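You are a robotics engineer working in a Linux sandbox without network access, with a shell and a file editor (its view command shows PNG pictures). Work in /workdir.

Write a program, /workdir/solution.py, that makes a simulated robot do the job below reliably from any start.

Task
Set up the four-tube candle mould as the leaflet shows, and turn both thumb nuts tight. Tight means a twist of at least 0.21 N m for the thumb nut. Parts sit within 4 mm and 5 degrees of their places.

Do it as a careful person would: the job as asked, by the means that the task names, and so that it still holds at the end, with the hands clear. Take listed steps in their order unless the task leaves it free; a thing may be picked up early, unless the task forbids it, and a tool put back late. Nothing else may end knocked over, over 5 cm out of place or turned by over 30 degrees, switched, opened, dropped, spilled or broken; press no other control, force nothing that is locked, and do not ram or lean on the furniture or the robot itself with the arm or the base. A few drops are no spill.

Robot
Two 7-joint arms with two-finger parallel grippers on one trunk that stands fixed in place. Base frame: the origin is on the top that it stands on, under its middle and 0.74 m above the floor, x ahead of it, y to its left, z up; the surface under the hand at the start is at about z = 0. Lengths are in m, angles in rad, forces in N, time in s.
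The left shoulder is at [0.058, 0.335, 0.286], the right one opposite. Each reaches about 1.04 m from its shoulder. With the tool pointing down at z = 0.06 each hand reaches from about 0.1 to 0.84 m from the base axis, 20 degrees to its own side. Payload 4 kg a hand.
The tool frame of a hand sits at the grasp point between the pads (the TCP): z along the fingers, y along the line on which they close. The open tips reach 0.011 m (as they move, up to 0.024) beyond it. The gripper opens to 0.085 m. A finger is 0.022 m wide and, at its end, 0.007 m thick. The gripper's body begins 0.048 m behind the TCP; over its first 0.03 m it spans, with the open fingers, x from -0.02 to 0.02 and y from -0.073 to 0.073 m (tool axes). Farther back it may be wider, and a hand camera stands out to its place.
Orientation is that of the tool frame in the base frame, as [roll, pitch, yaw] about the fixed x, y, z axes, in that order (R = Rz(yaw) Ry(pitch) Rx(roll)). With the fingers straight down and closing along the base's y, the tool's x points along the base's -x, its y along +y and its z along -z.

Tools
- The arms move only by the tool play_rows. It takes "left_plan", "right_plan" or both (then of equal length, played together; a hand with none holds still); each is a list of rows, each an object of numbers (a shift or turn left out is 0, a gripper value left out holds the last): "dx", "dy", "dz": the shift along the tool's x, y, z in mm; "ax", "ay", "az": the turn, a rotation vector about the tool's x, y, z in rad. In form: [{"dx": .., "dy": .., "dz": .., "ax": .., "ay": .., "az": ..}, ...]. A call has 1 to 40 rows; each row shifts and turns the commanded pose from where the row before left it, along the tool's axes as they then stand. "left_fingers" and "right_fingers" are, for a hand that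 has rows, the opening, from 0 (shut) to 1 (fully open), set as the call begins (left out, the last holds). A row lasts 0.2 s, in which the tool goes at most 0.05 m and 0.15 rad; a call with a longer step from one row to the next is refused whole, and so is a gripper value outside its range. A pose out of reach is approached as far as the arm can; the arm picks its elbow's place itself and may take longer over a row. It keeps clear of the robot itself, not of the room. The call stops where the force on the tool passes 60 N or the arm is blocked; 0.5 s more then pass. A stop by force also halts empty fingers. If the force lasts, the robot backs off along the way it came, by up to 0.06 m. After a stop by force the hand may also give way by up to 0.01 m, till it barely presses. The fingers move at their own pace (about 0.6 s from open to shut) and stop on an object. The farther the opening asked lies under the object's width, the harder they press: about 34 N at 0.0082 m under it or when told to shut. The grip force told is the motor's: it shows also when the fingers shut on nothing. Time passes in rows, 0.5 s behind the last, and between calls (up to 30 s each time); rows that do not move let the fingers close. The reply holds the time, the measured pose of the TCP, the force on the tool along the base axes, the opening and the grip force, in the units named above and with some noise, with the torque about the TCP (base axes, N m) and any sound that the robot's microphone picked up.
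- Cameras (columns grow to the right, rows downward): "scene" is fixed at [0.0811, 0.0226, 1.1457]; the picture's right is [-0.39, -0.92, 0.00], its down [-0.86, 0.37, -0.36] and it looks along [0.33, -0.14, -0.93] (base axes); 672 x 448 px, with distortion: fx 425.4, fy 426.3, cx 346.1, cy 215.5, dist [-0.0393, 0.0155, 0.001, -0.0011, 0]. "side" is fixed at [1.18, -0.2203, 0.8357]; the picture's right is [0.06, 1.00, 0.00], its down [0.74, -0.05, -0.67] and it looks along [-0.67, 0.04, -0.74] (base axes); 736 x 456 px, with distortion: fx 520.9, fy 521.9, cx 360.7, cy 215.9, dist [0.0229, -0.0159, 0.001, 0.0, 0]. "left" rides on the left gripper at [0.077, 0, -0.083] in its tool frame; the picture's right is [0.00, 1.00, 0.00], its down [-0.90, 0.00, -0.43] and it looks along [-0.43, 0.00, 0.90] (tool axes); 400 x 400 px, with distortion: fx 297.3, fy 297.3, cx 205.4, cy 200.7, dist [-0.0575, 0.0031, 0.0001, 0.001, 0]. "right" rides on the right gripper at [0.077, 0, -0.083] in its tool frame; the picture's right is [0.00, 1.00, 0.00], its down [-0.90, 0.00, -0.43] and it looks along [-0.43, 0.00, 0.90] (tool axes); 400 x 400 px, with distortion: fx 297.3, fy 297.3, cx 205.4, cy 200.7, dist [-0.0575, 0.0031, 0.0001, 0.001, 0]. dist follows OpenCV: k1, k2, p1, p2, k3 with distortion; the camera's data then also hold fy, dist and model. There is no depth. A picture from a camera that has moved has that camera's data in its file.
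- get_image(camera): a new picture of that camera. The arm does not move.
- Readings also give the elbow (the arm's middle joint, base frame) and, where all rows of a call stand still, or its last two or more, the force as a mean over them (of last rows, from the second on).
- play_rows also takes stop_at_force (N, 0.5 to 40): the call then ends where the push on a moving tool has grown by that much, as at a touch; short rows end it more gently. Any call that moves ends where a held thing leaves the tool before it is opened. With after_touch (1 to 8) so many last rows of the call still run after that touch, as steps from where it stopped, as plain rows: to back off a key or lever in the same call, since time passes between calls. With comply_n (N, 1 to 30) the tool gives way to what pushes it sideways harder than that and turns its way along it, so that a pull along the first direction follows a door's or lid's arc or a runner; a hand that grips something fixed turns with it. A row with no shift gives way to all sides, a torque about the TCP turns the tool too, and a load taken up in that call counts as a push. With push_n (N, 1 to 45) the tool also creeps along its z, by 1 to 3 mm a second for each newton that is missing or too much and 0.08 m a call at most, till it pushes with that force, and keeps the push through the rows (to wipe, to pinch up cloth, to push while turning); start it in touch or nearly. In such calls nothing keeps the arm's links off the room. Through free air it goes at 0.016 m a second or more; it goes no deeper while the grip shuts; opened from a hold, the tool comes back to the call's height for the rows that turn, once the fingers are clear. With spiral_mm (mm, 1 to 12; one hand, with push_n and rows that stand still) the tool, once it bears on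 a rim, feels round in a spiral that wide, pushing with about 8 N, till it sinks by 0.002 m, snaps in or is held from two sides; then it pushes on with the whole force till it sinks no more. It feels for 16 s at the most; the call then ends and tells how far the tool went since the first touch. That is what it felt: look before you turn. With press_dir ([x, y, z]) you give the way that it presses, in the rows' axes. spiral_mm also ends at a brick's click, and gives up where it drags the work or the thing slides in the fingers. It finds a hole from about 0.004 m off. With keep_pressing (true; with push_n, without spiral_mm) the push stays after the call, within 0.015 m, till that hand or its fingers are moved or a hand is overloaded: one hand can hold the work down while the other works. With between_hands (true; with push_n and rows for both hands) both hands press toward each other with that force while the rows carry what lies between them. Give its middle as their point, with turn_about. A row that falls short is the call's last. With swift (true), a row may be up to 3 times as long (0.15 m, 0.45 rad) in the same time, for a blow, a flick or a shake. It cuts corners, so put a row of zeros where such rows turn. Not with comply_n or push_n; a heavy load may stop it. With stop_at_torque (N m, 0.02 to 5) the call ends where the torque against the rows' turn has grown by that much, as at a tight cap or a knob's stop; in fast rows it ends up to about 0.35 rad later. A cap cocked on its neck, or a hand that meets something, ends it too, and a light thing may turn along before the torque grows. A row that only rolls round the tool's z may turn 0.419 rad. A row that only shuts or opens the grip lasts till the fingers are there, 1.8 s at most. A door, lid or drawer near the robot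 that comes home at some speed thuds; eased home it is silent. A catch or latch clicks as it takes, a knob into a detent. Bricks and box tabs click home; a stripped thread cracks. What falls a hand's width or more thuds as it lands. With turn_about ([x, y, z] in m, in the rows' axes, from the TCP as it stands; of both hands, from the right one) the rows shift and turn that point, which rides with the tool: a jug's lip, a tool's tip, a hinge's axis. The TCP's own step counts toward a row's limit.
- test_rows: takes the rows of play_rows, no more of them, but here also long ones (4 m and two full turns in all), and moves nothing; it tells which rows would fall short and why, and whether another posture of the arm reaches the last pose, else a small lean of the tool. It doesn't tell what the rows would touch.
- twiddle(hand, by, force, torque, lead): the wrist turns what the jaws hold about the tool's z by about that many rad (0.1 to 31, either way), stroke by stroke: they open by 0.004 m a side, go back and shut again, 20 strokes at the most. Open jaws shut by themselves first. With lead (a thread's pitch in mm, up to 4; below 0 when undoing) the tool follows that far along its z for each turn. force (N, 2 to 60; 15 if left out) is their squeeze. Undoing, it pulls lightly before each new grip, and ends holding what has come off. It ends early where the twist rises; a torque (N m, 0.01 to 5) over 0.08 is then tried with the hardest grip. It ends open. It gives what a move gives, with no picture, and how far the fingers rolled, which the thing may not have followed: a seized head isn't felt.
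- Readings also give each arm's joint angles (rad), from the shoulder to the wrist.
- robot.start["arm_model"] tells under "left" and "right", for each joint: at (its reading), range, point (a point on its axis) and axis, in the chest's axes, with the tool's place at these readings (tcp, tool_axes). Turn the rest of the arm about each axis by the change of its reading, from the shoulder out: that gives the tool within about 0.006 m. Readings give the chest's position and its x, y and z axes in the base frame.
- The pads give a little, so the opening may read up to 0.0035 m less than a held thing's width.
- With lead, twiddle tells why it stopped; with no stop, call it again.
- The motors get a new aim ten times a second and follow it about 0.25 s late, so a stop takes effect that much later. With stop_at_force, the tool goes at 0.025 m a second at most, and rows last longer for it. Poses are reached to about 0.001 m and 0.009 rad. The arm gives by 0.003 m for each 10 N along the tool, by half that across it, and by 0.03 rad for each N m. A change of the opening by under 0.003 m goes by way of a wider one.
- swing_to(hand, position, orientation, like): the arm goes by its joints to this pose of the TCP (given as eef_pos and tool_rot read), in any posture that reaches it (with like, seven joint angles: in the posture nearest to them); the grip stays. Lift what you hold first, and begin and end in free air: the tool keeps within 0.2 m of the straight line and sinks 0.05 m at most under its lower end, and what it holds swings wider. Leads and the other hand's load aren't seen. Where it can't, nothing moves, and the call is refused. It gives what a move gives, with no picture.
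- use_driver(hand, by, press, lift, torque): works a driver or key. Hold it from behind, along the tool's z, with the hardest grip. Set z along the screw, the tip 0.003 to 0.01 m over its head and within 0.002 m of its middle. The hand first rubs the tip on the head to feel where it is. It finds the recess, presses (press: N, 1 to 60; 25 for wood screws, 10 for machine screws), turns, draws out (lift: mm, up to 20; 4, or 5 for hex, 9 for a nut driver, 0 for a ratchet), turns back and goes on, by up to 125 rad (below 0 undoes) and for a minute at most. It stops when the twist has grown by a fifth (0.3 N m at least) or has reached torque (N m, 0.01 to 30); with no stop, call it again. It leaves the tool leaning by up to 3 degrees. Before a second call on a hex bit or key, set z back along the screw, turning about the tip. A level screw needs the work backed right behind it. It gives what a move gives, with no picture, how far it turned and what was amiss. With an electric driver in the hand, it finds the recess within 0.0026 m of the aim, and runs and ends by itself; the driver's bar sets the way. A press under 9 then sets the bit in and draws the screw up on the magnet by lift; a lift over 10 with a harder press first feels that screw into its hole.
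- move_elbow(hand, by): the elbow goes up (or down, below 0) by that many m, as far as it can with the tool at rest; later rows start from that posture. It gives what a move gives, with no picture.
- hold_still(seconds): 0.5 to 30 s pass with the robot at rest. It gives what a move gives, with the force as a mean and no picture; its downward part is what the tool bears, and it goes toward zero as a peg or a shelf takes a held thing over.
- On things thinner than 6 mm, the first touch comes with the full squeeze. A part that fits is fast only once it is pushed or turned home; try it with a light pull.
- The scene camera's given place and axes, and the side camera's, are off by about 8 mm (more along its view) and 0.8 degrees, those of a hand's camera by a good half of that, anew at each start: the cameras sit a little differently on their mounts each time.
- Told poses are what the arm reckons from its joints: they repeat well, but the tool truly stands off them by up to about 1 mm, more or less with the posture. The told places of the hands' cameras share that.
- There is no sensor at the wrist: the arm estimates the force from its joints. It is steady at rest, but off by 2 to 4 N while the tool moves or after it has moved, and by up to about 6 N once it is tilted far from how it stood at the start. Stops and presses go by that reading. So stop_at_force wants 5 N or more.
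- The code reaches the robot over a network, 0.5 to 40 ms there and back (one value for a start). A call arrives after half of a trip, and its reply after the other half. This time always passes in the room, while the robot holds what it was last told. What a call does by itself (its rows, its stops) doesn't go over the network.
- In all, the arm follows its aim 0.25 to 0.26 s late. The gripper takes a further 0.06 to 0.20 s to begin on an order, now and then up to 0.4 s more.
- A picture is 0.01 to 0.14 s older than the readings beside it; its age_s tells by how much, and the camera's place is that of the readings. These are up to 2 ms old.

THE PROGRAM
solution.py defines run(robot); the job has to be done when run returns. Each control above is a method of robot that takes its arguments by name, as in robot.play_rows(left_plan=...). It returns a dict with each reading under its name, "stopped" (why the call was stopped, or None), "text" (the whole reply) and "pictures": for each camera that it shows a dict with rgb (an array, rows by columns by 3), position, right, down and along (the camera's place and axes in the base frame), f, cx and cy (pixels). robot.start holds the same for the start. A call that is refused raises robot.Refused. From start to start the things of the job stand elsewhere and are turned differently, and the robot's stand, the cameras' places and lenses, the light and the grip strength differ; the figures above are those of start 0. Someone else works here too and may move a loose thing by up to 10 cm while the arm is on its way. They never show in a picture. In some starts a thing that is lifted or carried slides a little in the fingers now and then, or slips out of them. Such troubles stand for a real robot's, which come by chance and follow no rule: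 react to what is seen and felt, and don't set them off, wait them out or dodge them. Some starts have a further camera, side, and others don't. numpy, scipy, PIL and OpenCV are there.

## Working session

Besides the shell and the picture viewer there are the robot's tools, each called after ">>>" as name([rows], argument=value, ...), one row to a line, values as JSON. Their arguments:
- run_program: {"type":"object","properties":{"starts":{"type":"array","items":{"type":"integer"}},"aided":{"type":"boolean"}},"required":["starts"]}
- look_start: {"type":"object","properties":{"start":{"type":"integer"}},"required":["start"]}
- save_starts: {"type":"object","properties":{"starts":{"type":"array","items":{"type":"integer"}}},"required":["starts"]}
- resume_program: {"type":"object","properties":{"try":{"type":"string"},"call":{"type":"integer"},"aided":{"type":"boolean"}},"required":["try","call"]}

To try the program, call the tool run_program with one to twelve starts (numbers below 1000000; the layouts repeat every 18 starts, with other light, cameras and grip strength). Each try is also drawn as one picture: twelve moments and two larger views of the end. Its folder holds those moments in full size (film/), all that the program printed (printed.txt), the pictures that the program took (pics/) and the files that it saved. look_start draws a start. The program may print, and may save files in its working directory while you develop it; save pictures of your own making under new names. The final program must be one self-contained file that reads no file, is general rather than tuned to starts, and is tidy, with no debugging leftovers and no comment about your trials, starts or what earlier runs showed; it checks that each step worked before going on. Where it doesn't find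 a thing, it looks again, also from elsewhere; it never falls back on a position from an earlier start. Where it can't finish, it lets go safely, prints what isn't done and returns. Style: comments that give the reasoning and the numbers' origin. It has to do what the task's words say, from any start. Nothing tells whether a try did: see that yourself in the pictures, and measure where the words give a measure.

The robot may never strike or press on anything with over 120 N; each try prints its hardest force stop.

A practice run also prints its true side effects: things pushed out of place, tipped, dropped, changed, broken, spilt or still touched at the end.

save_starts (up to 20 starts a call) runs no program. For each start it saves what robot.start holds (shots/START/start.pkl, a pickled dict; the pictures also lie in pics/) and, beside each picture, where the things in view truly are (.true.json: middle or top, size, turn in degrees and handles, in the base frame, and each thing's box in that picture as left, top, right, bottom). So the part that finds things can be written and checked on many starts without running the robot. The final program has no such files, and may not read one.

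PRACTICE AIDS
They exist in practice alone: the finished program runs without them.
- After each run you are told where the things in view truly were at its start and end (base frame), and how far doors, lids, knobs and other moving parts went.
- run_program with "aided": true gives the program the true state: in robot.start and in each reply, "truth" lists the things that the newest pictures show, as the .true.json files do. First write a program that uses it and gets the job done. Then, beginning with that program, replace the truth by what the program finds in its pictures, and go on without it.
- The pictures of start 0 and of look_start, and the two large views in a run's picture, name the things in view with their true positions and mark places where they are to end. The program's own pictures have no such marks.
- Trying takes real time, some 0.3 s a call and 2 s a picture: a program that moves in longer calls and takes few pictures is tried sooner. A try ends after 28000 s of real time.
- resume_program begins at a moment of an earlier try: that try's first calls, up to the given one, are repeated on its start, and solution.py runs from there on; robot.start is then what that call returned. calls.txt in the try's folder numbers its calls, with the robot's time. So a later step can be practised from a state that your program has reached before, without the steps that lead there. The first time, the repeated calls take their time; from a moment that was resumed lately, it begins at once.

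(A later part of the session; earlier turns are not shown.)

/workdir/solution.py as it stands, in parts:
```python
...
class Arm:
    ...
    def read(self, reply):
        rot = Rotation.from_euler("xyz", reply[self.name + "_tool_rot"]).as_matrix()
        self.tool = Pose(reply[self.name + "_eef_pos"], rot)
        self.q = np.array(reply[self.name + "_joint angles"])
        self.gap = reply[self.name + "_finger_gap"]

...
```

>>> run_program(starts=[1002,1011,1016,1025], aided=true)

```text
start 1002: the program ran to its end; ended at 2015 s after 1016 calls; force stops 0; side effects: none; picture: runs/036_start1002/film.png
truly, at the start (base frame, m): mould base middle [0.488, 0.0, 0.082], turned -137.0 degrees; wick pin middle [0.707, -0.12, 0.083], turned 148.0 degrees; mould tube middle [0.792, -0.173, 0.069], turned 148.0 degrees; wick pin middle [0.672, -0.177, 0.083], turned 148.0 degrees; mould tube middle [0.757, -0.229, 0.069], turned 148.0 degrees; wick pin middle [0.637, -0.233, 0.083], turned 148.0 degrees; mould tube middle [0.722, -0.285, 0.069], turned 148.0 degrees; wick pin middle [0.602, -0.289, 0.083], turned 148.0 degrees; mould tube middle [0.687, -0.341, 0.069], turned 148.0 degrees; top plate middle [0.311, 0.187, 0.03], turned -130.0 degrees; spacer sleeve middle [0.219, 0.232, 0.068], turned 140.0 degrees; spacer sleeve middle [0.173, 0.179, 0.068], turned 140.0 degrees; thumb nut middle [0.131, 0.084, 0.008], turned -90.0 degrees; thumb nut middle [0.35, 0.068, 0.008], turned -44.0 degrees; mould leaflet middle [0.239, -0.173, 0.133], turned 137.0 degrees; pan board middle [0.261, 0.229, 0.012], turned 140.0 degrees
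truly, at the end (base frame, m): mould base middle [0.488, 0.0, 0.082], turned -137.0 degrees; wick pin middle [0.447, -0.039, 0.081], turned 96.0 degrees; mould tube middle [0.447, -0.039, 0.083], turned 146.0 degrees; wick pin middle [0.529, 0.039, 0.081], turned -170.0 degrees; mould tube middle [0.474, -0.014, 0.083], turned -173.0 degrees; wick pin middle [0.502, 0.012, 0.081], turned 179.0 degrees; mould tube middle [0.529, 0.039, 0.083], turned -173.0 degrees; wick pin middle [0.474, -0.014, 0.081], turned -171.0 degrees; mould tube middle [0.501, 0.012, 0.083], turned -150.0 degrees; top plate middle [0.488, 0.0, 0.145], turned -137.0 degrees; spacer sleeve middle [0.573, 0.081, 0.077], turned 94.0 degrees; spacer sleeve middle [0.403, -0.081, 0.077], turned 155.0 degrees; thumb nut middle [0.402, -0.081, 0.149], turned -130.0 degrees; thumb nut middle [0.574, 0.081, 0.149], turned -133.0 degrees; tube board middle [0.706, -0.236, 0.012], turned 148.0 degrees
Looking again: the tube is not between the fingers.
Looking again: knock.
Looking again: the fingers met something over the wick pin.
Looking again: the fingers met something over the wick pin.
Looking again: the wick pin is not where it was seen.
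Looking again: the tube does not go into its place.
Looking again: knock.
Looking again: the tube has to wait till the mould is checked.
The mould is set up and both thumb nuts are tight.

start 1011: the program ran to its end; ended at 1731 s after 761 calls; force stops 0; side effects: none; picture: runs/036_start1011/film.png
truly, at the start (base frame, m): mould base middle [0.481, -0.025, 0.082], turned 48.0 degrees; wick pin middle [0.702, -0.112, 0.083], turned 150.0 degrees; mould tube middle [0.788, -0.162, 0.069], turned 150.0 degrees; wick pin middle [0.669, -0.169, 0.083], turned 150.0 degrees; mould tube middle [0.755, -0.219, 0.069], turned 150.0 degrees; wick pin middle [0.635, -0.226, 0.083], turned 150.0 degrees; mould tube middle [0.721, -0.276, 0.069], turned 150.0 degrees; wick pin middle [0.602, -0.282, 0.083], turned 150.0 degrees; mould tube middle [0.688, -0.333, 0.069], turned 150.0 degrees; top plate middle [0.299, 0.169, 0.03], turned -133.0 degrees; spacer sleeve middle [0.209, 0.22, 0.068], turned 137.0 degrees; spacer sleeve middle [0.161, 0.169, 0.068], turned 137.0 degrees; thumb nut middle [0.143, 0.249, 0.017], turned -139.0 degrees; thumb nut middle [0.41, 0.324, 0.008], turned 70.0 degrees; mould leaflet middle [0.294, -0.245, 0.133], turned 140.0 degrees; pan board middle [0.252, 0.214, 0.012], turned 137.0 degrees
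truly, at the end (base frame, m): mould base middle [0.481, -0.026, 0.082], turned 48.0 degrees; wick pin middle [0.469, -0.04, 0.081], turned 88.0 degrees; mould tube middle [0.47, -0.04, 0.083], turned -162.0 degrees; wick pin middle [0.443, -0.068, 0.081], turned 63.0 degrees; mould tube middle [0.442, -0.068, 0.083], turned 153.0 degrees; wick pin middle [0.519, 0.017, 0.081], turned -168.0 degrees; mould tube middle [0.519, 0.016, 0.083], turned -116.0 degrees; wick pin middle [0.494, -0.012, 0.081], turned 94.0 degrees; mould tube middle [0.494, -0.012, 0.083], turned -140.0 degrees; top plate middle [0.481, -0.026, 0.145], turned -132.0 degrees; spacer sleeve middle [0.403, -0.113, 0.077], turned -143.0 degrees; spacer sleeve middle [0.559, 0.062, 0.077], turned 5.0 degrees; thumb nut middle [0.56, 0.063, 0.149], turned -71.0 degrees; thumb nut middle [0.403, -0.114, 0.149], turned -144.0 degrees; tube board middle [0.704, -0.228, 0.012], turned 150.0 degrees; mould leaflet middle [0.294, -0.245, 0.133], turned 140.0 degrees
Looking again: knock.
Looking again: the fingers met something over the wick pin.
Looking again: the fingers met something over the wick pin.
Looking again: knock.
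The mould is set up and both thumb nuts are tight.

start 1016: the program ran to its end; ended at 2693 s after 1361 calls; force stops 0; side effects: none; picture: runs/036_start1016/film.png
truly, at the start (base frame, m): mould base middle [0.547, 0.044, 0.082], turned 133.0 degrees; wick pin middle [0.74, -0.127, 0.083], turned 129.0 degrees; mould tube middle [0.802, -0.206, 0.069], turned 129.0 degrees; wick pin middle [0.688, -0.169, 0.083], turned 129.0 degrees; mould tube middle [0.751, -0.247, 0.069], turned 129.0 degrees; wick pin middle [0.637, -0.21, 0.083], turned 129.0 degrees; mould tube middle [0.699, -0.288, 0.069], turned 129.0 degrees; wick pin middle [0.585, -0.251, 0.083], turned 129.0 degrees; mould tube middle [0.648, -0.329, 0.069], turned 129.0 degrees; top plate middle [0.326, 0.171, 0.03], turned -142.0 degrees; spacer sleeve middle [0.245, 0.235, 0.068], turned 128.0 degrees; spacer sleeve middle [0.19, 0.192, 0.068], turned 128.0 degrees; thumb nut middle [0.392, -0.066, 0.008], turned 45.0 degrees; thumb nut middle [0.086, 0.183, 0.008], turned 27.0 degrees; mould leaflet middle [0.258, -0.221, 0.133], turned 137.0 degrees; pan board middle [0.286, 0.223, 0.012], turned 128.0 degrees
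truly, at the end (base frame, m): mould base middle [0.547, 0.044, 0.082], turned 133.0 degrees; wick pin middle [0.534, 0.058, 0.081], turned 174.0 degrees; mould tube middle [0.534, 0.057, 0.083], turned -93.0 degrees; wick pin middle [0.508, 0.086, 0.081], turned -162.0 degrees; mould tube middle [0.507, 0.085, 0.083], turned -119.0 degrees; wick pin middle [0.559, 0.03, 0.081], turned 174.0 degrees; mould tube middle [0.585, 0.002, 0.083], turned -168.0 degrees; wick pin middle [0.585, 0.002, 0.081], turned -92.0 degrees; mould tube middle [0.559, 0.03, 0.083], turned -99.0 degrees; top plate middle [0.547, 0.044, 0.145], turned 133.0 degrees; spacer sleeve middle [0.626, -0.043, 0.077], turned 126.0 degrees; spacer sleeve middle [0.466, 0.131, 0.077], turned 103.0 degrees; thumb nut middle [0.627, -0.042, 0.149], turned 20.0 degrees; thumb nut middle [0.466, 0.131, 0.149], turned 54.0 degrees; tube board middle [0.7, -0.236, 0.012], turned 129.0 degrees
Looking again: knock.
Looking again: the wick pin is not where it was seen.
Looking again: the wick pin is not where it was seen.
Looking again: the wick pin cannot be taken as it lies.
Looking again: the fingers met something over the wick pin.
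Looking again: the wick pin cannot be taken as it lies.
Looking again: the wick pin is not between the fingers.
Looking again: the tube is not where it was seen.
Looking again: knock.
Looking again: the top plate does not sit in its place.
Looking again: the top plate has to wait till the mould is checked.
The mould is set up and both thumb nuts are tight.

start 1025: the program ran to its end; ended at 2165 s after 1012 calls; force stops 0; side effects: none; picture: runs/036_start1025/film.png
truly, at the start (base frame, m): mould base middle [0.478, 0.0, 0.082], turned 15.0 degrees; wick pin middle [0.748, -0.136, 0.083], turned 128.0 degrees; mould tube middle [0.81, -0.215, 0.069], turned 128.0 degrees; wick pin middle [0.696, -0.177, 0.083], turned 128.0 degrees; mould tube middle [0.758, -0.256, 0.069], turned 128.0 degrees; wick pin middle [0.644, -0.218, 0.083], turned 128.0 degrees; mould tube middle [0.706, -0.296, 0.069], turned 128.0 degrees; wick pin middle [0.592, -0.258, 0.083], turned 128.0 degrees; mould tube middle [0.654, -0.337, 0.069], turned 128.0 degrees; top plate middle [0.315, 0.165, 0.03], turned -131.0 degrees; spacer sleeve middle [0.223, 0.212, 0.068], turned 139.0 degrees; spacer sleeve middle [0.177, 0.159, 0.068], turned 139.0 degrees; thumb nut middle [0.359, 0.355, 0.008], turned 11.0 degrees; thumb nut middle [0.094, 0.187, 0.017], turned -48.0 degrees; stock carton middle [0.077, -0.789, 0.311], turned 136.0 degrees; pan board middle [0.266, 0.207, 0.012], turned 139.0 degrees
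truly, at the end (base frame, m): mould base middle [0.478, 0.0, 0.082], turned 15.0 degrees; wick pin middle [0.533, 0.015, 0.081], turned -126.0 degrees; mould tube middle [0.496, 0.006, 0.083], turned 144.0 degrees; wick pin middle [0.459, -0.005, 0.081], turned 150.0 degrees; mould tube middle [0.459, -0.005, 0.083], turned -104.0 degrees; wick pin middle [0.423, -0.015, 0.081], turned -127.0 degrees; mould tube middle [0.422, -0.014, 0.083], turned -37.0 degrees; wick pin middle [0.496, 0.006, 0.081], turned -12.0 degrees; mould tube middle [0.533, 0.015, 0.083], turned -5.0 degrees; top plate middle [0.478, 0.0, 0.145], turned -165.0 degrees; spacer sleeve middle [0.592, 0.032, 0.077], turned 95.0 degrees; spacer sleeve middle [0.364, -0.031, 0.077], turned 152.0 degrees; thumb nut middle [0.592, 0.032, 0.149], turned 100.0 degrees; thumb nut middle [0.364, -0.031, 0.149], turned -29.0 degrees; tube board middle [0.707, -0.245, 0.012], turned 128.0 degrees; mould leaflet middle [0.318, -0.242, 0.133], turned 134.0 degrees
Looking again: knock.
Looking again: the fingers met something over the wick pin.
Looking again: the wick pin is not between the fingers.
Looking again: the tube is not between the fingers.
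Looking again: the tube is not where it was seen.
Looking again: knock.
Looking again: the tube has to wait till the mould is checked.
The mould is set up and both thumb nuts are tight.
```

```bash
cd /workdir; cat dev/src/*.py > solution.py; cp solution.py dev/final_v2.py; python -c "import ast;ast.parse(open('solution.py').read())"; python -m pyflakes solution.py 2>&1 | head; wc -l solution.py; grep -n -i -E "truth|open\(|LOG|pickle|imwrite|start [0-9]|trial|earlier run" solution.py; md5sum solution.py
```

```text
python3.13: No module named pyflakes
1903 solution.py
161:    red, green, blue = np.log(pixels / WOOD).T
172:    r, b = np.log(red / green), np.log(blue / green)
301:        mask = cv2.morphologyEx(mask, cv2.MORPH_CLOSE, np.ones((3, 3), np.uint8))
65473a8248bc000f9a1990870f632fb3  solution.py
```

>>> run_program(starts=[500,501,502,503,504,505,506,507,508,509,510,513], aided=false)

```text
start 500: the program ran to its end; ended at 1320 s after 554 calls; force stops 0; side effects: none; picture: runs/037_start500/film.png
truly, at the start (base frame, m): mould base middle [0.448, -0.02, 0.082], turned 117.0 degrees; wick pin middle [0.741, -0.111, 0.083], turned 144.0 degrees; mould tube middle [0.822, -0.17, 0.069], turned 144.0 degrees; wick pin middle [0.703, -0.165, 0.083], turned 144.0 degrees; mould tube middle [0.784, -0.223, 0.069], turned 144.0 degrees; wick pin middle [0.664, -0.219, 0.083], turned 144.0 degrees; mould tube middle [0.745, -0.277, 0.069], turned 144.0 degrees; wick pin middle [0.625, -0.272, 0.083], turned 144.0 degrees; mould tube middle [0.707, -0.331, 0.069], turned 144.0 degrees; top plate middle [0.308, 0.207, 0.03], turned -139.0 degrees; spacer sleeve middle [0.224, 0.266, 0.068], turned 131.0 degrees; spacer sleeve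 middle [0.171, 0.221, 0.068], turned 131.0 degrees; thumb nut middle [0.626, 0.02, 0.008], turned -58.0 degrees; thumb nut middle [0.206, 0.309, 0.017], turned 6.0 degrees; mould leaflet middle [0.264, -0.225, 0.133], turned 141.0 degrees; pan board middle [0.266, 0.256, 0.012], turned 131.0 degrees
truly, at the end (base frame, m): mould base middle [0.448, -0.02, 0.082], turned 117.0 degrees; wick pin middle [0.457, -0.037, 0.081], turned 81.0 degrees; mould tube middle [0.457, -0.037, 0.083], turned 81.0 degrees; wick pin middle [0.422, 0.03, 0.081], turned -168.0 degrees; mould tube middle [0.422, 0.031, 0.083], turned -121.0 degrees; wick pin middle [0.44, -0.003, 0.081], turned -146.0 degrees; mould tube middle [0.44, -0.004, 0.083], turned -77.0 degrees; wick pin middle [0.473, -0.071, 0.081], turned -78.0 degrees; mould tube middle [0.473, -0.071, 0.083], turned -54.0 degrees; top plate middle [0.449, -0.021, 0.145], turned 117.0 degrees; spacer sleeve middle [0.502, -0.126, 0.077], turned 179.0 degrees; spacer sleeve middle [0.395, 0.086, 0.077], turned 135.0 degrees; thumb nut middle [0.395, 0.085, 0.149], turned -84.0 degrees; thumb nut middle [0.501, -0.125, 0.149], turned 59.0 degrees; tube board middle [0.732, -0.227, 0.012], turned 144.0 degrees
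The mould is set up and both thumb nuts are tight.

start 501: the program ran to its end; ended at 1563 s after 689 calls; force stops 0; side effects: none; picture: runs/037_start501/film.png
truly, at the start (base frame, m): mould base middle [0.435, -0.01, 0.082], turned -34.0 degrees; wick pin middle [0.717, -0.123, 0.083], turned 148.0 degrees; mould tube middle [0.802, -0.176, 0.069], turned 148.0 degrees; wick pin middle [0.683, -0.179, 0.083], turned 148.0 degrees; mould tube middle [0.767, -0.232, 0.069], turned 148.0 degrees; wick pin middle [0.648, -0.235, 0.083], turned 148.0 degrees; mould tube middle [0.733, -0.288, 0.069], turned 148.0 degrees; wick pin middle [0.613, -0.291, 0.083], turned 148.0 degrees; mould tube middle [0.698, -0.344, 0.069], turned 148.0 degrees; top plate middle [0.279, 0.176, 0.03], turned -138.0 degrees; spacer sleeve middle [0.193, 0.233, 0.068], turned 132.0 degrees; spacer sleeve middle [0.142, 0.185, 0.068], turned 132.0 degrees; thumb nut middle [0.473, 0.169, 0.008], turned 20.0 degrees; thumb nut middle [0.281, 0.416, 0.008], turned 52.0 degrees; stock carton middle [0.077, -0.789, 0.311], turned 136.0 degrees; pan board middle [0.236, 0.224, 0.012], turned 132.0 degrees
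truly, at the end (base frame, m): mould base middle [0.435, -0.01, 0.082], turned -34.0 degrees; wick pin middle [0.419, 0.001, 0.081], turned 92.0 degrees; mould tube middle [0.419, 0.001, 0.083], turned 114.0 degrees; wick pin middle [0.388, 0.022, 0.081], turned 135.0 degrees; mould tube middle [0.389, 0.022, 0.083], turned -66.0 degrees; wick pin middle [0.451, -0.02, 0.081], turned 159.0 degrees; mould tube middle [0.451, -0.021, 0.083], turned 136.0 degrees; wick pin middle [0.482, -0.042, 0.081], turned 113.0 degrees; mould tube middle [0.481, -0.042, 0.083], turned 136.0 degrees; top plate middle [0.435, -0.01, 0.145], turned 146.0 degrees; spacer sleeve middle [0.533, -0.075, 0.077], turned 167.0 degrees; spacer sleeve middle [0.338, 0.056, 0.077], turned 168.0 degrees; thumb nut middle [0.533, -0.076, 0.149], turned 137.0 degrees; thumb nut middle [0.337, 0.056, 0.149], turned -30.0 degrees; tube board middle [0.716, -0.239, 0.012], turned 148.0 degrees
Looking again: the top plate does not sit in its place.
Looking again: the top plate has to wait till the mould is checked.
The mould is set up and both thumb nuts are tight.

start 502: the program ran to its end; ended at 1311 s after 573 calls; force stops 0; side effects: none; picture: runs/037_start502/film.png
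truly, at the start (base frame, m): mould base middle [0.518, -0.025, 0.082], turned 165.0 degrees; wick pin middle [0.781, -0.154, 0.083], turned 133.0 degrees; mould tube middle [0.848, -0.228, 0.069], turned 133.0 degrees; wick pin middle [0.732, -0.199, 0.083], turned 133.0 degrees; mould tube middle [0.8, -0.272, 0.069], turned 133.0 degrees; wick pin middle [0.684, -0.243, 0.083], turned 133.0 degrees; mould tube middle [0.751, -0.317, 0.069], turned 133.0 degrees; wick pin middle [0.635, -0.288, 0.083], turned 133.0 degrees; mould tube middle [0.703, -0.362, 0.069], turned 133.0 degrees; top plate middle [0.313, 0.202, 0.03], turned -139.0 degrees; spacer sleeve middle [0.228, 0.26, 0.068], turned 131.0 degrees; spacer sleeve middle [0.175, 0.214, 0.068], turned 131.0 degrees; thumb nut middle [0.19, 0.331, 0.017], turned -90.0 degrees; thumb nut middle [0.463, 0.197, 0.008], turned 121.0 degrees; stock carton middle [0.077, -0.789, 0.311], turned 136.0 degrees; pan board middle [0.27, 0.251, 0.012], turned 131.0 degrees
truly, at the end (base frame, m): mould base middle [0.519, -0.025, 0.082], turned 165.0 degrees; wick pin middle [0.574, -0.04, 0.081], turned 93.0 degrees; mould tube middle [0.574, -0.04, 0.083], turned 117.0 degrees; wick pin middle [0.5, -0.02, 0.081], turned 94.0 degrees; mould tube middle [0.5, -0.02, 0.083], turned 140.0 degrees; wick pin middle [0.463, -0.01, 0.081], turned 117.0 degrees; mould tube middle [0.463, -0.01, 0.083], turned 140.0 degrees; wick pin middle [0.537, -0.03, 0.081], turned 161.0 degrees; mould tube middle [0.538, -0.03, 0.083], turned -175.0 degrees; top plate middle [0.519, -0.025, 0.145], turned 164.0 degrees; spacer sleeve middle [0.632, -0.056, 0.077], turned 72.0 degrees; spacer sleeve middle [0.404, 0.006, 0.077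], turned -108.0 degrees; thumb nut middle [0.405, 0.006, 0.149], turned -70.0 degrees; thumb nut middle [0.632, -0.056, 0.149], turned -121.0 degrees; tube board middle [0.748, -0.265, 0.012], turned 133.0 degrees; mould leaflet middle [0.3, -0.228, 0.133], turned 133.0 degrees
The mould is set up and both thumb nuts are tight.

start 503: the program ran to its end; ended at 1456 s after 658 calls; force stops 0; side effects: none; picture: runs/037_start503/film.png
truly, at the start (base frame, m): mould base middle [0.478, 0.0, 0.082], turned 15.0 degrees; wick pin middle [0.748, -0.136, 0.083], turned 128.0 degrees; mould tube middle [0.81, -0.215, 0.069], turned 128.0 degrees; wick pin middle [0.696, -0.177, 0.083], turned 128.0 degrees; mould tube middle [0.758, -0.256, 0.069], turned 128.0 degrees; wick pin middle [0.644, -0.218, 0.083], turned 128.0 degrees; mould tube middle [0.706, -0.296, 0.069], turned 128.0 degrees; wick pin middle [0.592, -0.258, 0.083], turned 128.0 degrees; mould tube middle [0.654, -0.337, 0.069], turned 128.0 degrees; top plate middle [0.315, 0.165, 0.03], turned -131.0 degrees; spacer sleeve middle [0.223, 0.212, 0.068], turned 139.0 degrees; spacer sleeve middle [0.177, 0.159, 0.068], turned 139.0 degrees; thumb nut middle [0.359, 0.355, 0.008], turned 11.0 degrees; thumb nut middle [0.094, 0.187, 0.017], turned -48.0 degrees; pan board middle [0.266, 0.207, 0.012], turned 139.0 degrees; stock carton middle [0.077, -0.789, 0.311], turned 136.0 degrees
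truly, at the end (base frame, m): mould base middle [0.478, 0.0, 0.082], turned 15.0 degrees; wick pin middle [0.533, 0.015, 0.081], turned 121.0 degrees; mould tube middle [0.533, 0.015, 0.083], turned 144.0 degrees; wick pin middle [0.46, -0.005, 0.081], turned -80.0 degrees; mould tube middle [0.46, -0.005, 0.083], turned -37.0 degrees; wick pin middle [0.424, -0.015, 0.081], turned -35.0 degrees; mould tube middle [0.424, -0.014, 0.083], turned -14.0 degrees; wick pin middle [0.497, 0.005, 0.081], turned 143.0 degrees; mould tube middle [0.497, 0.005, 0.083], turned -149.0 degrees; top plate middle [0.479, 0.0, 0.145], turned -165.0 degrees; spacer sleeve middle [0.592, 0.031, 0.077], turned 131.0 degrees; spacer sleeve middle [0.364, -0.031, 0.077], turned 161.0 degrees; thumb nut middle [0.592, 0.031, 0.149], turned -17.0 degrees; thumb nut middle [0.365, -0.031, 0.149], turned 34.0 degrees; tube board middle [0.707, -0.245, 0.012], turned 128.0 degrees; mould leaflet middle [0.318, -0.242, 0.133], turned 134.0 degrees
Looking again: the wick pin is not between the fingers.
Looking again: the thumb nut is not between the fingers.
Looking again: the thumb nut is not where it was seen.
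The mould is set up and both thumb nuts are tight.

start 504: the program ran to its end; ended at 2106 s after 973 calls; force stops 0; side effects: none; picture: runs/037_start504/film.png
truly, at the start (base frame, m): mould base middle [0.501, 0.004, 0.082], turned 31.0 degrees; wick pin middle [0.762, -0.145, 0.083], turned 131.0 degrees; mould tube middle [0.827, -0.22, 0.069], turned 131.0 degrees; wick pin middle [0.712, -0.188, 0.083], turned 131.0 degrees; mould tube middle [0.777, -0.263, 0.069], turned 131.0 degrees; wick pin middle [0.662, -0.231, 0.083], turned 131.0 degrees; mould tube middle [0.727, -0.306, 0.069], turned 131.0 degrees; wick pin middle [0.612, -0.274, 0.083], turned 131.0 degrees; mould tube middle [0.677, -0.349, 0.069], turned 131.0 degrees; top plate middle [0.284, 0.18, 0.03], turned -144.0 degrees; spacer sleeve middle [0.206, 0.247, 0.068], turned 126.0 degrees; spacer sleeve middle [0.149, 0.206, 0.068], turned 126.0 degrees; thumb nut middle [0.33, 0.315, 0.017], turned 170.0 degrees; thumb nut middle [0.502, 0.174, 0.008], turned 146.0 degrees; mould leaflet middle [0.294, -0.239, 0.133], turned 143.0 degrees; tube board middle [0.726, -0.255, 0.012], turned 131.0 degrees
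truly, at the end (base frame, m): mould base middle [0.501, 0.004, 0.082], turned 31.0 degrees; wick pin middle [0.518, 0.014, 0.081], turned 136.0 degrees; mould tube middle [0.484, -0.005, 0.083], turned -41.0 degrees; wick pin middle [0.484, -0.005, 0.081], turned -86.0 degrees; mould tube middle [0.453, -0.025, 0.083], turned -38.0 degrees; wick pin middle [0.453, -0.025, 0.081], turned -131.0 degrees; mould tube middle [0.519, 0.014, 0.083], turned -115.0 degrees; wick pin middle [0.55, 0.033, 0.081], turned 96.0 degrees; mould tube middle [0.55, 0.033, 0.083], turned 47.0 degrees; top plate middle [0.501, 0.004, 0.145], turned -149.0 degrees; spacer sleeve middle [0.602, 0.064, 0.077], turned 22.0 degrees; spacer sleeve middle [0.4, -0.056, 0.077], turned -137.0 degrees; thumb nut middle [0.603, 0.064, 0.149], turned 150.0 degrees; thumb nut middle [0.4, -0.056, 0.149], turned -99.0 degrees; tube board middle [0.726, -0.255, 0.012], turned 131.0 degrees; mould leaflet middle [0.296, -0.238, 0.133], turned 143.0 degrees
Looking again: a pose is out of the right arm's reach.
Looking again: the wick pin is not between the fingers.
Looking again: the tube is not between the fingers.
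Looking again: the tube is not between the fingers.
Looking again: the tube is not where it was seen.
Looking again: the tube is not between the fingers.
Looking again: the tube is not where it was seen.
The mould is set up and both thumb nuts are tight.

start 505: the program ran to its end; ended at 1460 s after 634 calls; force stops 0; side effects: none; picture: runs/037_start505/film.png
truly, at the start (base frame, m): mould base middle [0.552, -0.086, 0.082], turned -119.0 degrees; wick pin middle [0.731, -0.129, 0.083], turned 143.0 degrees; mould tube middle [0.811, -0.189, 0.069], turned 143.0 degrees; wick pin middle [0.692, -0.182, 0.083], turned 143.0 degrees; mould tube middle [0.772, -0.242, 0.069], turned 143.0 degrees; wick pin middle [0.652, -0.235, 0.083], turned 143.0 degrees; mould tube middle [0.733, -0.295, 0.069], turned 143.0 degrees; wick pin middle [0.613, -0.288, 0.083], turned 143.0 degrees; mould tube middle [0.693, -0.348, 0.069], turned 143.0 degrees; top plate middle [0.361, 0.105, 0.03], turned -147.0 degrees; spacer sleeve middle [0.286, 0.175, 0.068], turned 123.0 degrees; spacer sleeve middle [0.227, 0.136, 0.068], turned 123.0 degrees; thumb nut middle [0.345, 0.254, 0.017], turned -131.0 degrees; thumb nut middle [0.207, 0.335, 0.008], turned -157.0 degrees; mould leaflet middle [0.264, -0.216, 0.133], turned 131.0 degrees; pan board middle [0.326, 0.159, 0.012], turned 123.0 degrees
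truly, at the end (base frame, m): mould base middle [0.552, -0.086, 0.082], turned -119.0 degrees; wick pin middle [0.524, -0.137, 0.081], turned 45.0 degrees; mould tube middle [0.524, -0.137, 0.083], turned 24.0 degrees; wick pin middle [0.579, -0.037, 0.081], turned -179.0 degrees; mould tube middle [0.579, -0.037, 0.083], turned -179.0 degrees; wick pin middle [0.561, -0.07, 0.081], turned 113.0 degrees; mould tube middle [0.56, -0.07, 0.083], turned -157.0 degrees; wick pin middle [0.543, -0.103, 0.081], turned 71.0 degrees; mould tube middle [0.543, -0.104, 0.083], turned 46.0 degrees; top plate middle [0.553, -0.086, 0.145], turned -119.0 degrees; spacer sleeve middle [0.494, -0.189, 0.077], turned 94.0 degrees; spacer sleeve middle [0.609, 0.016, 0.077], turned -19.0 degrees; thumb nut middle [0.494, -0.189, 0.149], turned -60.0 degrees; thumb nut middle [0.61, 0.017, 0.149], turned -115.0 degrees; tube board middle [0.72, -0.245, 0.012], turned 143.0 degrees
Looking again: it is not clear how the thumb nut lies.
Looking again: the thumb nut is not between the fingers.
The mould is set up and both thumb nuts are tight.

start 506: the program ran to its end; ended at 1405 s after 623 calls; force stops 0; side effects: none; picture: runs/037_start506/film.png
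truly, at the start (base frame, m): mould base middle [0.447, 0.003, 0.082], turned -136.0 degrees; wick pin middle [0.771, -0.138, 0.083], turned 135.0 degrees; mould tube middle [0.842, -0.208, 0.069], turned 135.0 degrees; wick pin middle [0.724, -0.184, 0.083], turned 135.0 degrees; mould tube middle [0.795, -0.255, 0.069], turned 135.0 degrees; wick pin middle [0.678, -0.231, 0.083], turned 135.0 degrees; mould tube middle [0.748, -0.302, 0.069], turned 135.0 degrees; wick pin middle [0.631, -0.278, 0.083], turned 135.0 degrees; mould tube middle [0.702, -0.348, 0.069], turned 135.0 degrees; top plate middle [0.297, 0.191, 0.03], turned -133.0 degrees; spacer sleeve middle [0.207, 0.241, 0.068], turned 137.0 degrees; spacer sleeve middle [0.159, 0.19, 0.068], turned 137.0 degrees; thumb nut middle [0.252, 0.021, 0.008], turned 173.0 degrees; thumb nut middle [0.499, 0.194, 0.008], turned -3.0 degrees; stock carton middle [0.077, -0.789, 0.311], turned 136.0 degrees; pan board middle [0.25, 0.236, 0.012], turned 137.0 degrees
truly, at the end (base frame, m): mould base middle [0.447, 0.003, 0.082], turned -136.0 degrees; wick pin middle [0.46, 0.016, 0.081], turned 31.0 degrees; mould tube middle [0.46, 0.016, 0.083], turned 179.0 degrees; wick pin middle [0.406, -0.037, 0.081], turned 178.0 degrees; mould tube middle [0.434, -0.01, 0.083], turned 179.0 degrees; wick pin middle [0.433, -0.01, 0.081], turned 115.0 degrees; mould tube middle [0.406, -0.038, 0.083], turned -159.0 degrees; wick pin middle [0.488, 0.042, 0.081], turned -93.0 degrees; mould tube middle [0.487, 0.042, 0.083], turned -159.0 degrees; top plate middle [0.447, 0.003, 0.145], turned -137.0 degrees; spacer sleeve middle [0.532, 0.083, 0.077], turned 45.0 degrees; spacer sleeve middle [0.362, -0.078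, 0.077], turned -157.0 degrees; thumb nut middle [0.533, 0.084, 0.149], turned -163.0 degrees; thumb nut middle [0.361, -0.079, 0.149], turned 108.0 degrees; tube board middle [0.743, -0.25, 0.012], turned 135.0 degrees
Looking again: the wick pin is not between the fingers.
Looking again: the wick pin is not between the fingers.
The mould is set up and both thumb nuts are tight.

start 507: the program ran to its end; ended at 885 s after 508 calls; force stops 0; side effects: mould spacer on the floor; picture: runs/037_start507/film.png
truly, at the start (base frame, m): mould base middle [0.481, -0.025, 0.082], turned 48.0 degrees; wick pin middle [0.702, -0.112, 0.083], turned 150.0 degrees; mould tube middle [0.788, -0.162, 0.069], turned 150.0 degrees; wick pin middle [0.669, -0.169, 0.083], turned 150.0 degrees; mould tube middle [0.755, -0.219, 0.069], turned 150.0 degrees; wick pin middle [0.635, -0.226, 0.083], turned 150.0 degrees; mould tube middle [0.721, -0.276, 0.069], turned 150.0 degrees; wick pin middle [0.602, -0.282, 0.083], turned 150.0 degrees; mould tube middle [0.688, -0.333, 0.069], turned 150.0 degrees; top plate middle [0.299, 0.169, 0.03], turned -133.0 degrees; spacer sleeve middle [0.209, 0.22, 0.068], turned 137.0 degrees; spacer sleeve middle [0.161, 0.169, 0.068], turned 137.0 degrees; thumb nut middle [0.143, 0.249, 0.017], turned -139.0 degrees; thumb nut middle [0.41, 0.324, 0.008], turned 70.0 degrees; pan board middle [0.252, 0.214, 0.012], turned 137.0 degrees; stock carton middle [0.077, -0.789, 0.311], turned 136.0 degrees
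truly, at the end (base frame, m): mould base middle [0.481, -0.025, 0.082], turned 48.0 degrees; wick pin middle [0.469, -0.039, 0.081], turned 153.0 degrees; mould tube middle [0.469, -0.039, 0.083], turned -162.0 degrees; wick pin middle [0.443, -0.068, 0.081], turned 130.0 degrees; mould tube middle [0.443, -0.068, 0.083], turned 176.0 degrees; wick pin middle [0.519, 0.017, 0.081], turned -141.0 degrees; mould tube middle [0.519, 0.016, 0.083], turned -162.0 degrees; wick pin middle [0.494, -0.011, 0.081], turned -162.0 degrees; mould tube middle [0.493, -0.012, 0.083], turned -144.0 degrees; top plate middle [0.299, 0.169, 0.03], turned -133.0 degrees; spacer sleeve middle [0.404, -0.114, 0.078], turned 163.0 degrees; spacer sleeve middle [0.68, 0.256, -0.681], turned 154.0 degrees; thumb nut middle [0.143, 0.249, 0.017], turned -139.0 degrees; thumb nut middle [0.41, 0.324, 0.008], turned 70.0 degrees; tube board middle [0.704, -0.228, 0.012], turned 150.0 degrees; mould leaflet middle [0.294, -0.245, 0.133], turned 140.0 degrees
Looking again: the spacer sleeve is not between the fingers.
Trying once more: no spacer sleeve is to be seen.
Stopped: no spacer sleeve is to be seen.
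Not done: 1 x spacer sleeve not in place, 1 x top plate not in place, 2 x thumb nut not in place, 2 x thumb nut not tight.

start 508: the program ran to its end; ended at 1983 s after 850 calls; force stops 0; side effects: none; picture: runs/037_start508/film.png
truly, at the start (base frame, m): mould base middle [0.402, -0.057, 0.082], turned -41.0 degrees; wick pin middle [0.76, -0.132, 0.083], turned 137.0 degrees; mould tube middle [0.833, -0.2, 0.069], turned 137.0 degrees; wick pin middle [0.715, -0.18, 0.083], turned 137.0 degrees; mould tube middle [0.788, -0.248, 0.069], turned 137.0 degrees; wick pin middle [0.67, -0.228, 0.083], turned 137.0 degrees; mould tube middle [0.743, -0.296, 0.069], turned 137.0 degrees; wick pin middle [0.625, -0.277, 0.083], turned 137.0 degrees; mould tube middle [0.698, -0.345, 0.069], turned 137.0 degrees; top plate middle [0.332, 0.189, 0.03], turned -134.0 degrees; spacer sleeve middle [0.243, 0.24, 0.068], turned 136.0 degrees; spacer sleeve middle [0.194, 0.19, 0.068], turned 136.0 degrees; thumb nut middle [0.252, 0.362, 0.017], turned -144.0 degrees; thumb nut middle [0.233, 0.17, 0.017], turned -56.0 degrees; stock carton middle [0.077, -0.789, 0.311], turned 136.0 degrees; pan board middle [0.285, 0.234, 0.012], turned 136.0 degrees
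truly, at the end (base frame, m): mould base middle [0.402, -0.057, 0.082], turned -42.0 degrees; wick pin middle [0.445, -0.095, 0.081], turned -86.0 degrees; mould tube middle [0.417, -0.069, 0.083], turned -85.0 degrees; wick pin middle [0.417, -0.069, 0.081], turned 72.0 degrees; mould tube middle [0.389, -0.044, 0.083], turned -29.0 degrees; wick pin middle [0.388, -0.044, 0.081], turned -87.0 degrees; mould tube middle [0.444, -0.096, 0.083], turned -107.0 degrees; wick pin middle [0.36, -0.019, 0.081], turned -85.0 degrees; mould tube middle [0.361, -0.019, 0.083], turned -17.0 degrees; top plate middle [0.403, -0.057, 0.145], turned 138.0 degrees; spacer sleeve middle [0.314, 0.022, 0.077], turned -153.0 degrees; spacer sleeve middle [0.49, -0.135, 0.077], turned 140.0 degrees; thumb nut middle [0.314, 0.021, 0.149], turned -122.0 degrees; thumb nut middle [0.491, -0.135, 0.149], turned 174.0 degrees; tube board middle [0.736, -0.245, 0.012], turned 137.0 degrees
Looking again: the tube is not between the fingers.
Looking again: the tube is not between the fingers.
Looking again: the tube is not between the fingers.
Looking again: the tube is not between the fingers.
Trying once more: no tube is to be seen.
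The mould is set up and both thumb nuts are tight.

start 509: the program ran to its end; ended at 1289 s after 553 calls; force stops 0; side effects: none; picture: runs/037_start509/film.png
truly, at the start (base frame, m): mould base middle [0.475, -0.006, 0.082], turned 89.0 degrees; wick pin middle [0.73, -0.1, 0.083], turned 140.0 degrees; mould tube middle [0.807, -0.164, 0.069], turned 140.0 degrees; wick pin middle [0.688, -0.151, 0.083], turned 140.0 degrees; mould tube middle [0.765, -0.215, 0.069], turned 140.0 degrees; wick pin middle [0.646, -0.202, 0.083], turned 140.0 degrees; mould tube middle [0.722, -0.266, 0.069], turned 140.0 degrees; wick pin middle [0.603, -0.252, 0.083], turned 140.0 degrees; mould tube middle [0.68, -0.316, 0.069], turned 140.0 degrees; top plate middle [0.307, 0.146, 0.03], turned -135.0 degrees; spacer sleeve middle [0.219, 0.199, 0.068], turned 135.0 degrees; spacer sleeve middle [0.17, 0.15, 0.068], turned 135.0 degrees; thumb nut middle [0.244, 0.329, 0.017], turned 99.0 degrees; thumb nut middle [0.296, 0.076, 0.017], turned -4.0 degrees; mould leaflet middle [0.243, -0.196, 0.133], turned 141.0 degrees; tube board middle [0.713, -0.215, 0.012], turned 140.0 degrees
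truly, at the end (base frame, m): mould base middle [0.475, -0.006, 0.082], turned 89.0 degrees; wick pin middle [0.475, -0.024, 0.081], turned -86.0 degrees; mould tube middle [0.475, -0.025, 0.083], turned 49.0 degrees; wick pin middle [0.475, 0.051, 0.081], turned -178.0 degrees; mould tube middle [0.475, 0.05, 0.083], turned -154.0 degrees; wick pin middle [0.475, 0.013, 0.081], turned -134.0 degrees; mould tube middle [0.475, 0.012, 0.083], turned -109.0 degrees; wick pin middle [0.474, -0.063, 0.081], turned 138.0 degrees; mould tube middle [0.474, -0.063, 0.083], turned 72.0 degrees; top plate middle [0.475, -0.005, 0.145], turned -91.0 degrees; spacer sleeve middle [0.473, -0.124, 0.077], turned 156.0 degrees; spacer sleeve middle [0.477, 0.112, 0.077], turned 44.0 degrees; thumb nut middle [0.477, 0.112, 0.149], turned 94.0 degrees; thumb nut middle [0.473, -0.124, 0.149], turned -68.0 degrees; tube board middle [0.713, -0.215, 0.012], turned 140.0 degrees
The mould is set up and both thumb nuts are tight.

start 510: the program ran to its end; ended at 697 s after 373 calls; force stops 0; side effects: none; picture: runs/037_start510/film.png
truly, at the start (base frame, m): mould base middle [0.438, 0.0, 0.082], turned -131.0 degrees; wick pin middle [0.699, -0.094, 0.083], turned 143.0 degrees; mould tube middle [0.778, -0.155, 0.069], turned 143.0 degrees; wick pin middle [0.659, -0.147, 0.083], turned 143.0 degrees; mould tube middle [0.738, -0.207, 0.069], turned 143.0 degrees; wick pin middle [0.619, -0.199, 0.083], turned 143.0 degrees; mould tube middle [0.698, -0.26, 0.069], turned 143.0 degrees; wick pin middle [0.579, -0.251, 0.083], turned 143.0 degrees; mould tube middle [0.658, -0.312, 0.069], turned 143.0 degrees; top plate middle [0.241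, 0.156, 0.03], turned -138.0 degrees; spacer sleeve middle [0.155, 0.214, 0.068], turned 132.0 degrees; spacer sleeve middle [0.103, 0.167, 0.068], turned 132.0 degrees; thumb nut middle [0.353, 0.126, 0.008], turned 63.0 degrees; thumb nut middle [0.261, -0.005, 0.008], turned 133.0 degrees; stock carton middle [0.077, -0.789, 0.311], turned 136.0 degrees; pan board middle [0.197, 0.204, 0.012], turned 132.0 degrees
truly, at the end (base frame, m): mould base middle [0.438, 0.0, 0.082], turned -131.0 degrees; wick pin middle [0.426, -0.014, 0.081], turned 79.0 degrees; mould tube middle [0.778, -0.155, 0.069], turned 143.0 degrees; wick pin middle [0.401, -0.043, 0.081], turned 144.0 degrees; mould tube middle [0.738, -0.207, 0.069], turned 143.0 degrees; wick pin middle [0.537, -0.219, 0.013], turned 93.0 degrees; mould tube middle [0.698, -0.26, 0.069], turned 143.0 degrees; wick pin middle [0.476, 0.043, 0.081], turned -56.0 degrees; mould tube middle [0.658, -0.312, 0.069], turned 143.0 degrees; top plate middle [0.241, 0.156, 0.03], turned -138.0 degrees; spacer sleeve middle [0.155, 0.214, 0.068], turned 132.0 degrees; spacer sleeve middle [0.103, 0.167, 0.068], turned 132.0 degrees; thumb nut middle [0.353, 0.126, 0.008], turned 63.0 degrees; thumb nut middle [0.261, -0.005, 0.008], turned 133.0 degrees; tube board middle [0.686, -0.209, 0.012], turned 143.0 degrees; mould leaflet middle [0.293, -0.246, 0.133], turned 141.0 degrees
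Looking again: the wick pin is not between the fingers.
Looking again: the wick pin is not where it was seen.
Trying once more: no wick pin is to be seen.
Stopped: no wick pin is to be seen.
Not done: 1 x wick pin not in place, 4 x tube not in place, 2 x spacer sleeve not in place, 1 x top plate not in place, 2 x thumb nut not in place, 2 x thumb nut not tight.

start 513: the program ran to its end; ended at 1576 s after 718 calls; force stops 0; side effects: none; picture: runs/037_start513/film.png
truly, at the start (base frame, m): mould base middle [0.464, -0.077, 0.082], turned 141.0 degrees; wick pin middle [0.747, -0.157, 0.083], turned 140.0 degrees; mould tube middle [0.824, -0.221, 0.069], turned 140.0 degrees; wick pin middle [0.705, -0.208, 0.083], turned 140.0 degrees; mould tube middle [0.782, -0.272, 0.069], turned 140.0 degrees; wick pin middle [0.663, -0.259, 0.083], turned 140.0 degrees; mould tube middle [0.741, -0.323, 0.069], turned 140.0 degrees; wick pin middle [0.621, -0.31, 0.083], turned 140.0 degrees; mould tube middle [0.699, -0.374, 0.069], turned 140.0 degrees; top plate middle [0.292, 0.189, 0.03], turned -142.0 degrees; spacer sleeve middle [0.21, 0.253, 0.068], turned 128.0 degrees; spacer sleeve middle [0.155, 0.21, 0.068], turned 128.0 degrees; thumb nut middle [0.354, 0.079, 0.008], turned -1.0 degrees; thumb nut middle [0.579, 0.127, 0.008], turned 90.0 degrees; mould leaflet middle [0.258, -0.213, 0.133], turned 136.0 degrees; pan board middle [0.252, 0.241, 0.012], turned 128.0 degrees
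truly, at the end (base frame, m): mould base middle [0.462, -0.079, 0.082], turned 139.0 degrees; wick pin middle [0.505, -0.116, 0.081], turned 99.0 degrees; mould tube middle [0.505, -0.115, 0.083], turned 99.0 degrees; wick pin middle [0.447, -0.066, 0.081], turned -172.0 degrees; mould tube middle [0.447, -0.066, 0.083], turned 98.0 degrees; wick pin middle [0.419, -0.041, 0.081], turned 123.0 degrees; mould tube middle [0.419, -0.041, 0.083], turned 145.0 degrees; wick pin middle [0.476, -0.091, 0.081], turned -173.0 degrees; mould tube middle [0.476, -0.091, 0.083], turned 123.0 degrees; top plate middle [0.462, -0.078, 0.145], turned 139.0 degrees; spacer sleeve middle [0.552, -0.156, 0.077], turned -174.0 degrees; spacer sleeve middle [0.373, -0.002, 0.077], turned -131.0 degrees; thumb nut middle [0.552, -0.156, 0.149], turned -86.0 degrees; thumb nut middle [0.373, -0.002, 0.149], turned 162.0 degrees; tube board middle [0.731, -0.272, 0.012], turned 140.0 degrees
Looking again: the top plate does not sit in its place.
Looking again: the top plate has to wait till the mould is checked.
The mould is set up and both thumb nuts are tight.
```

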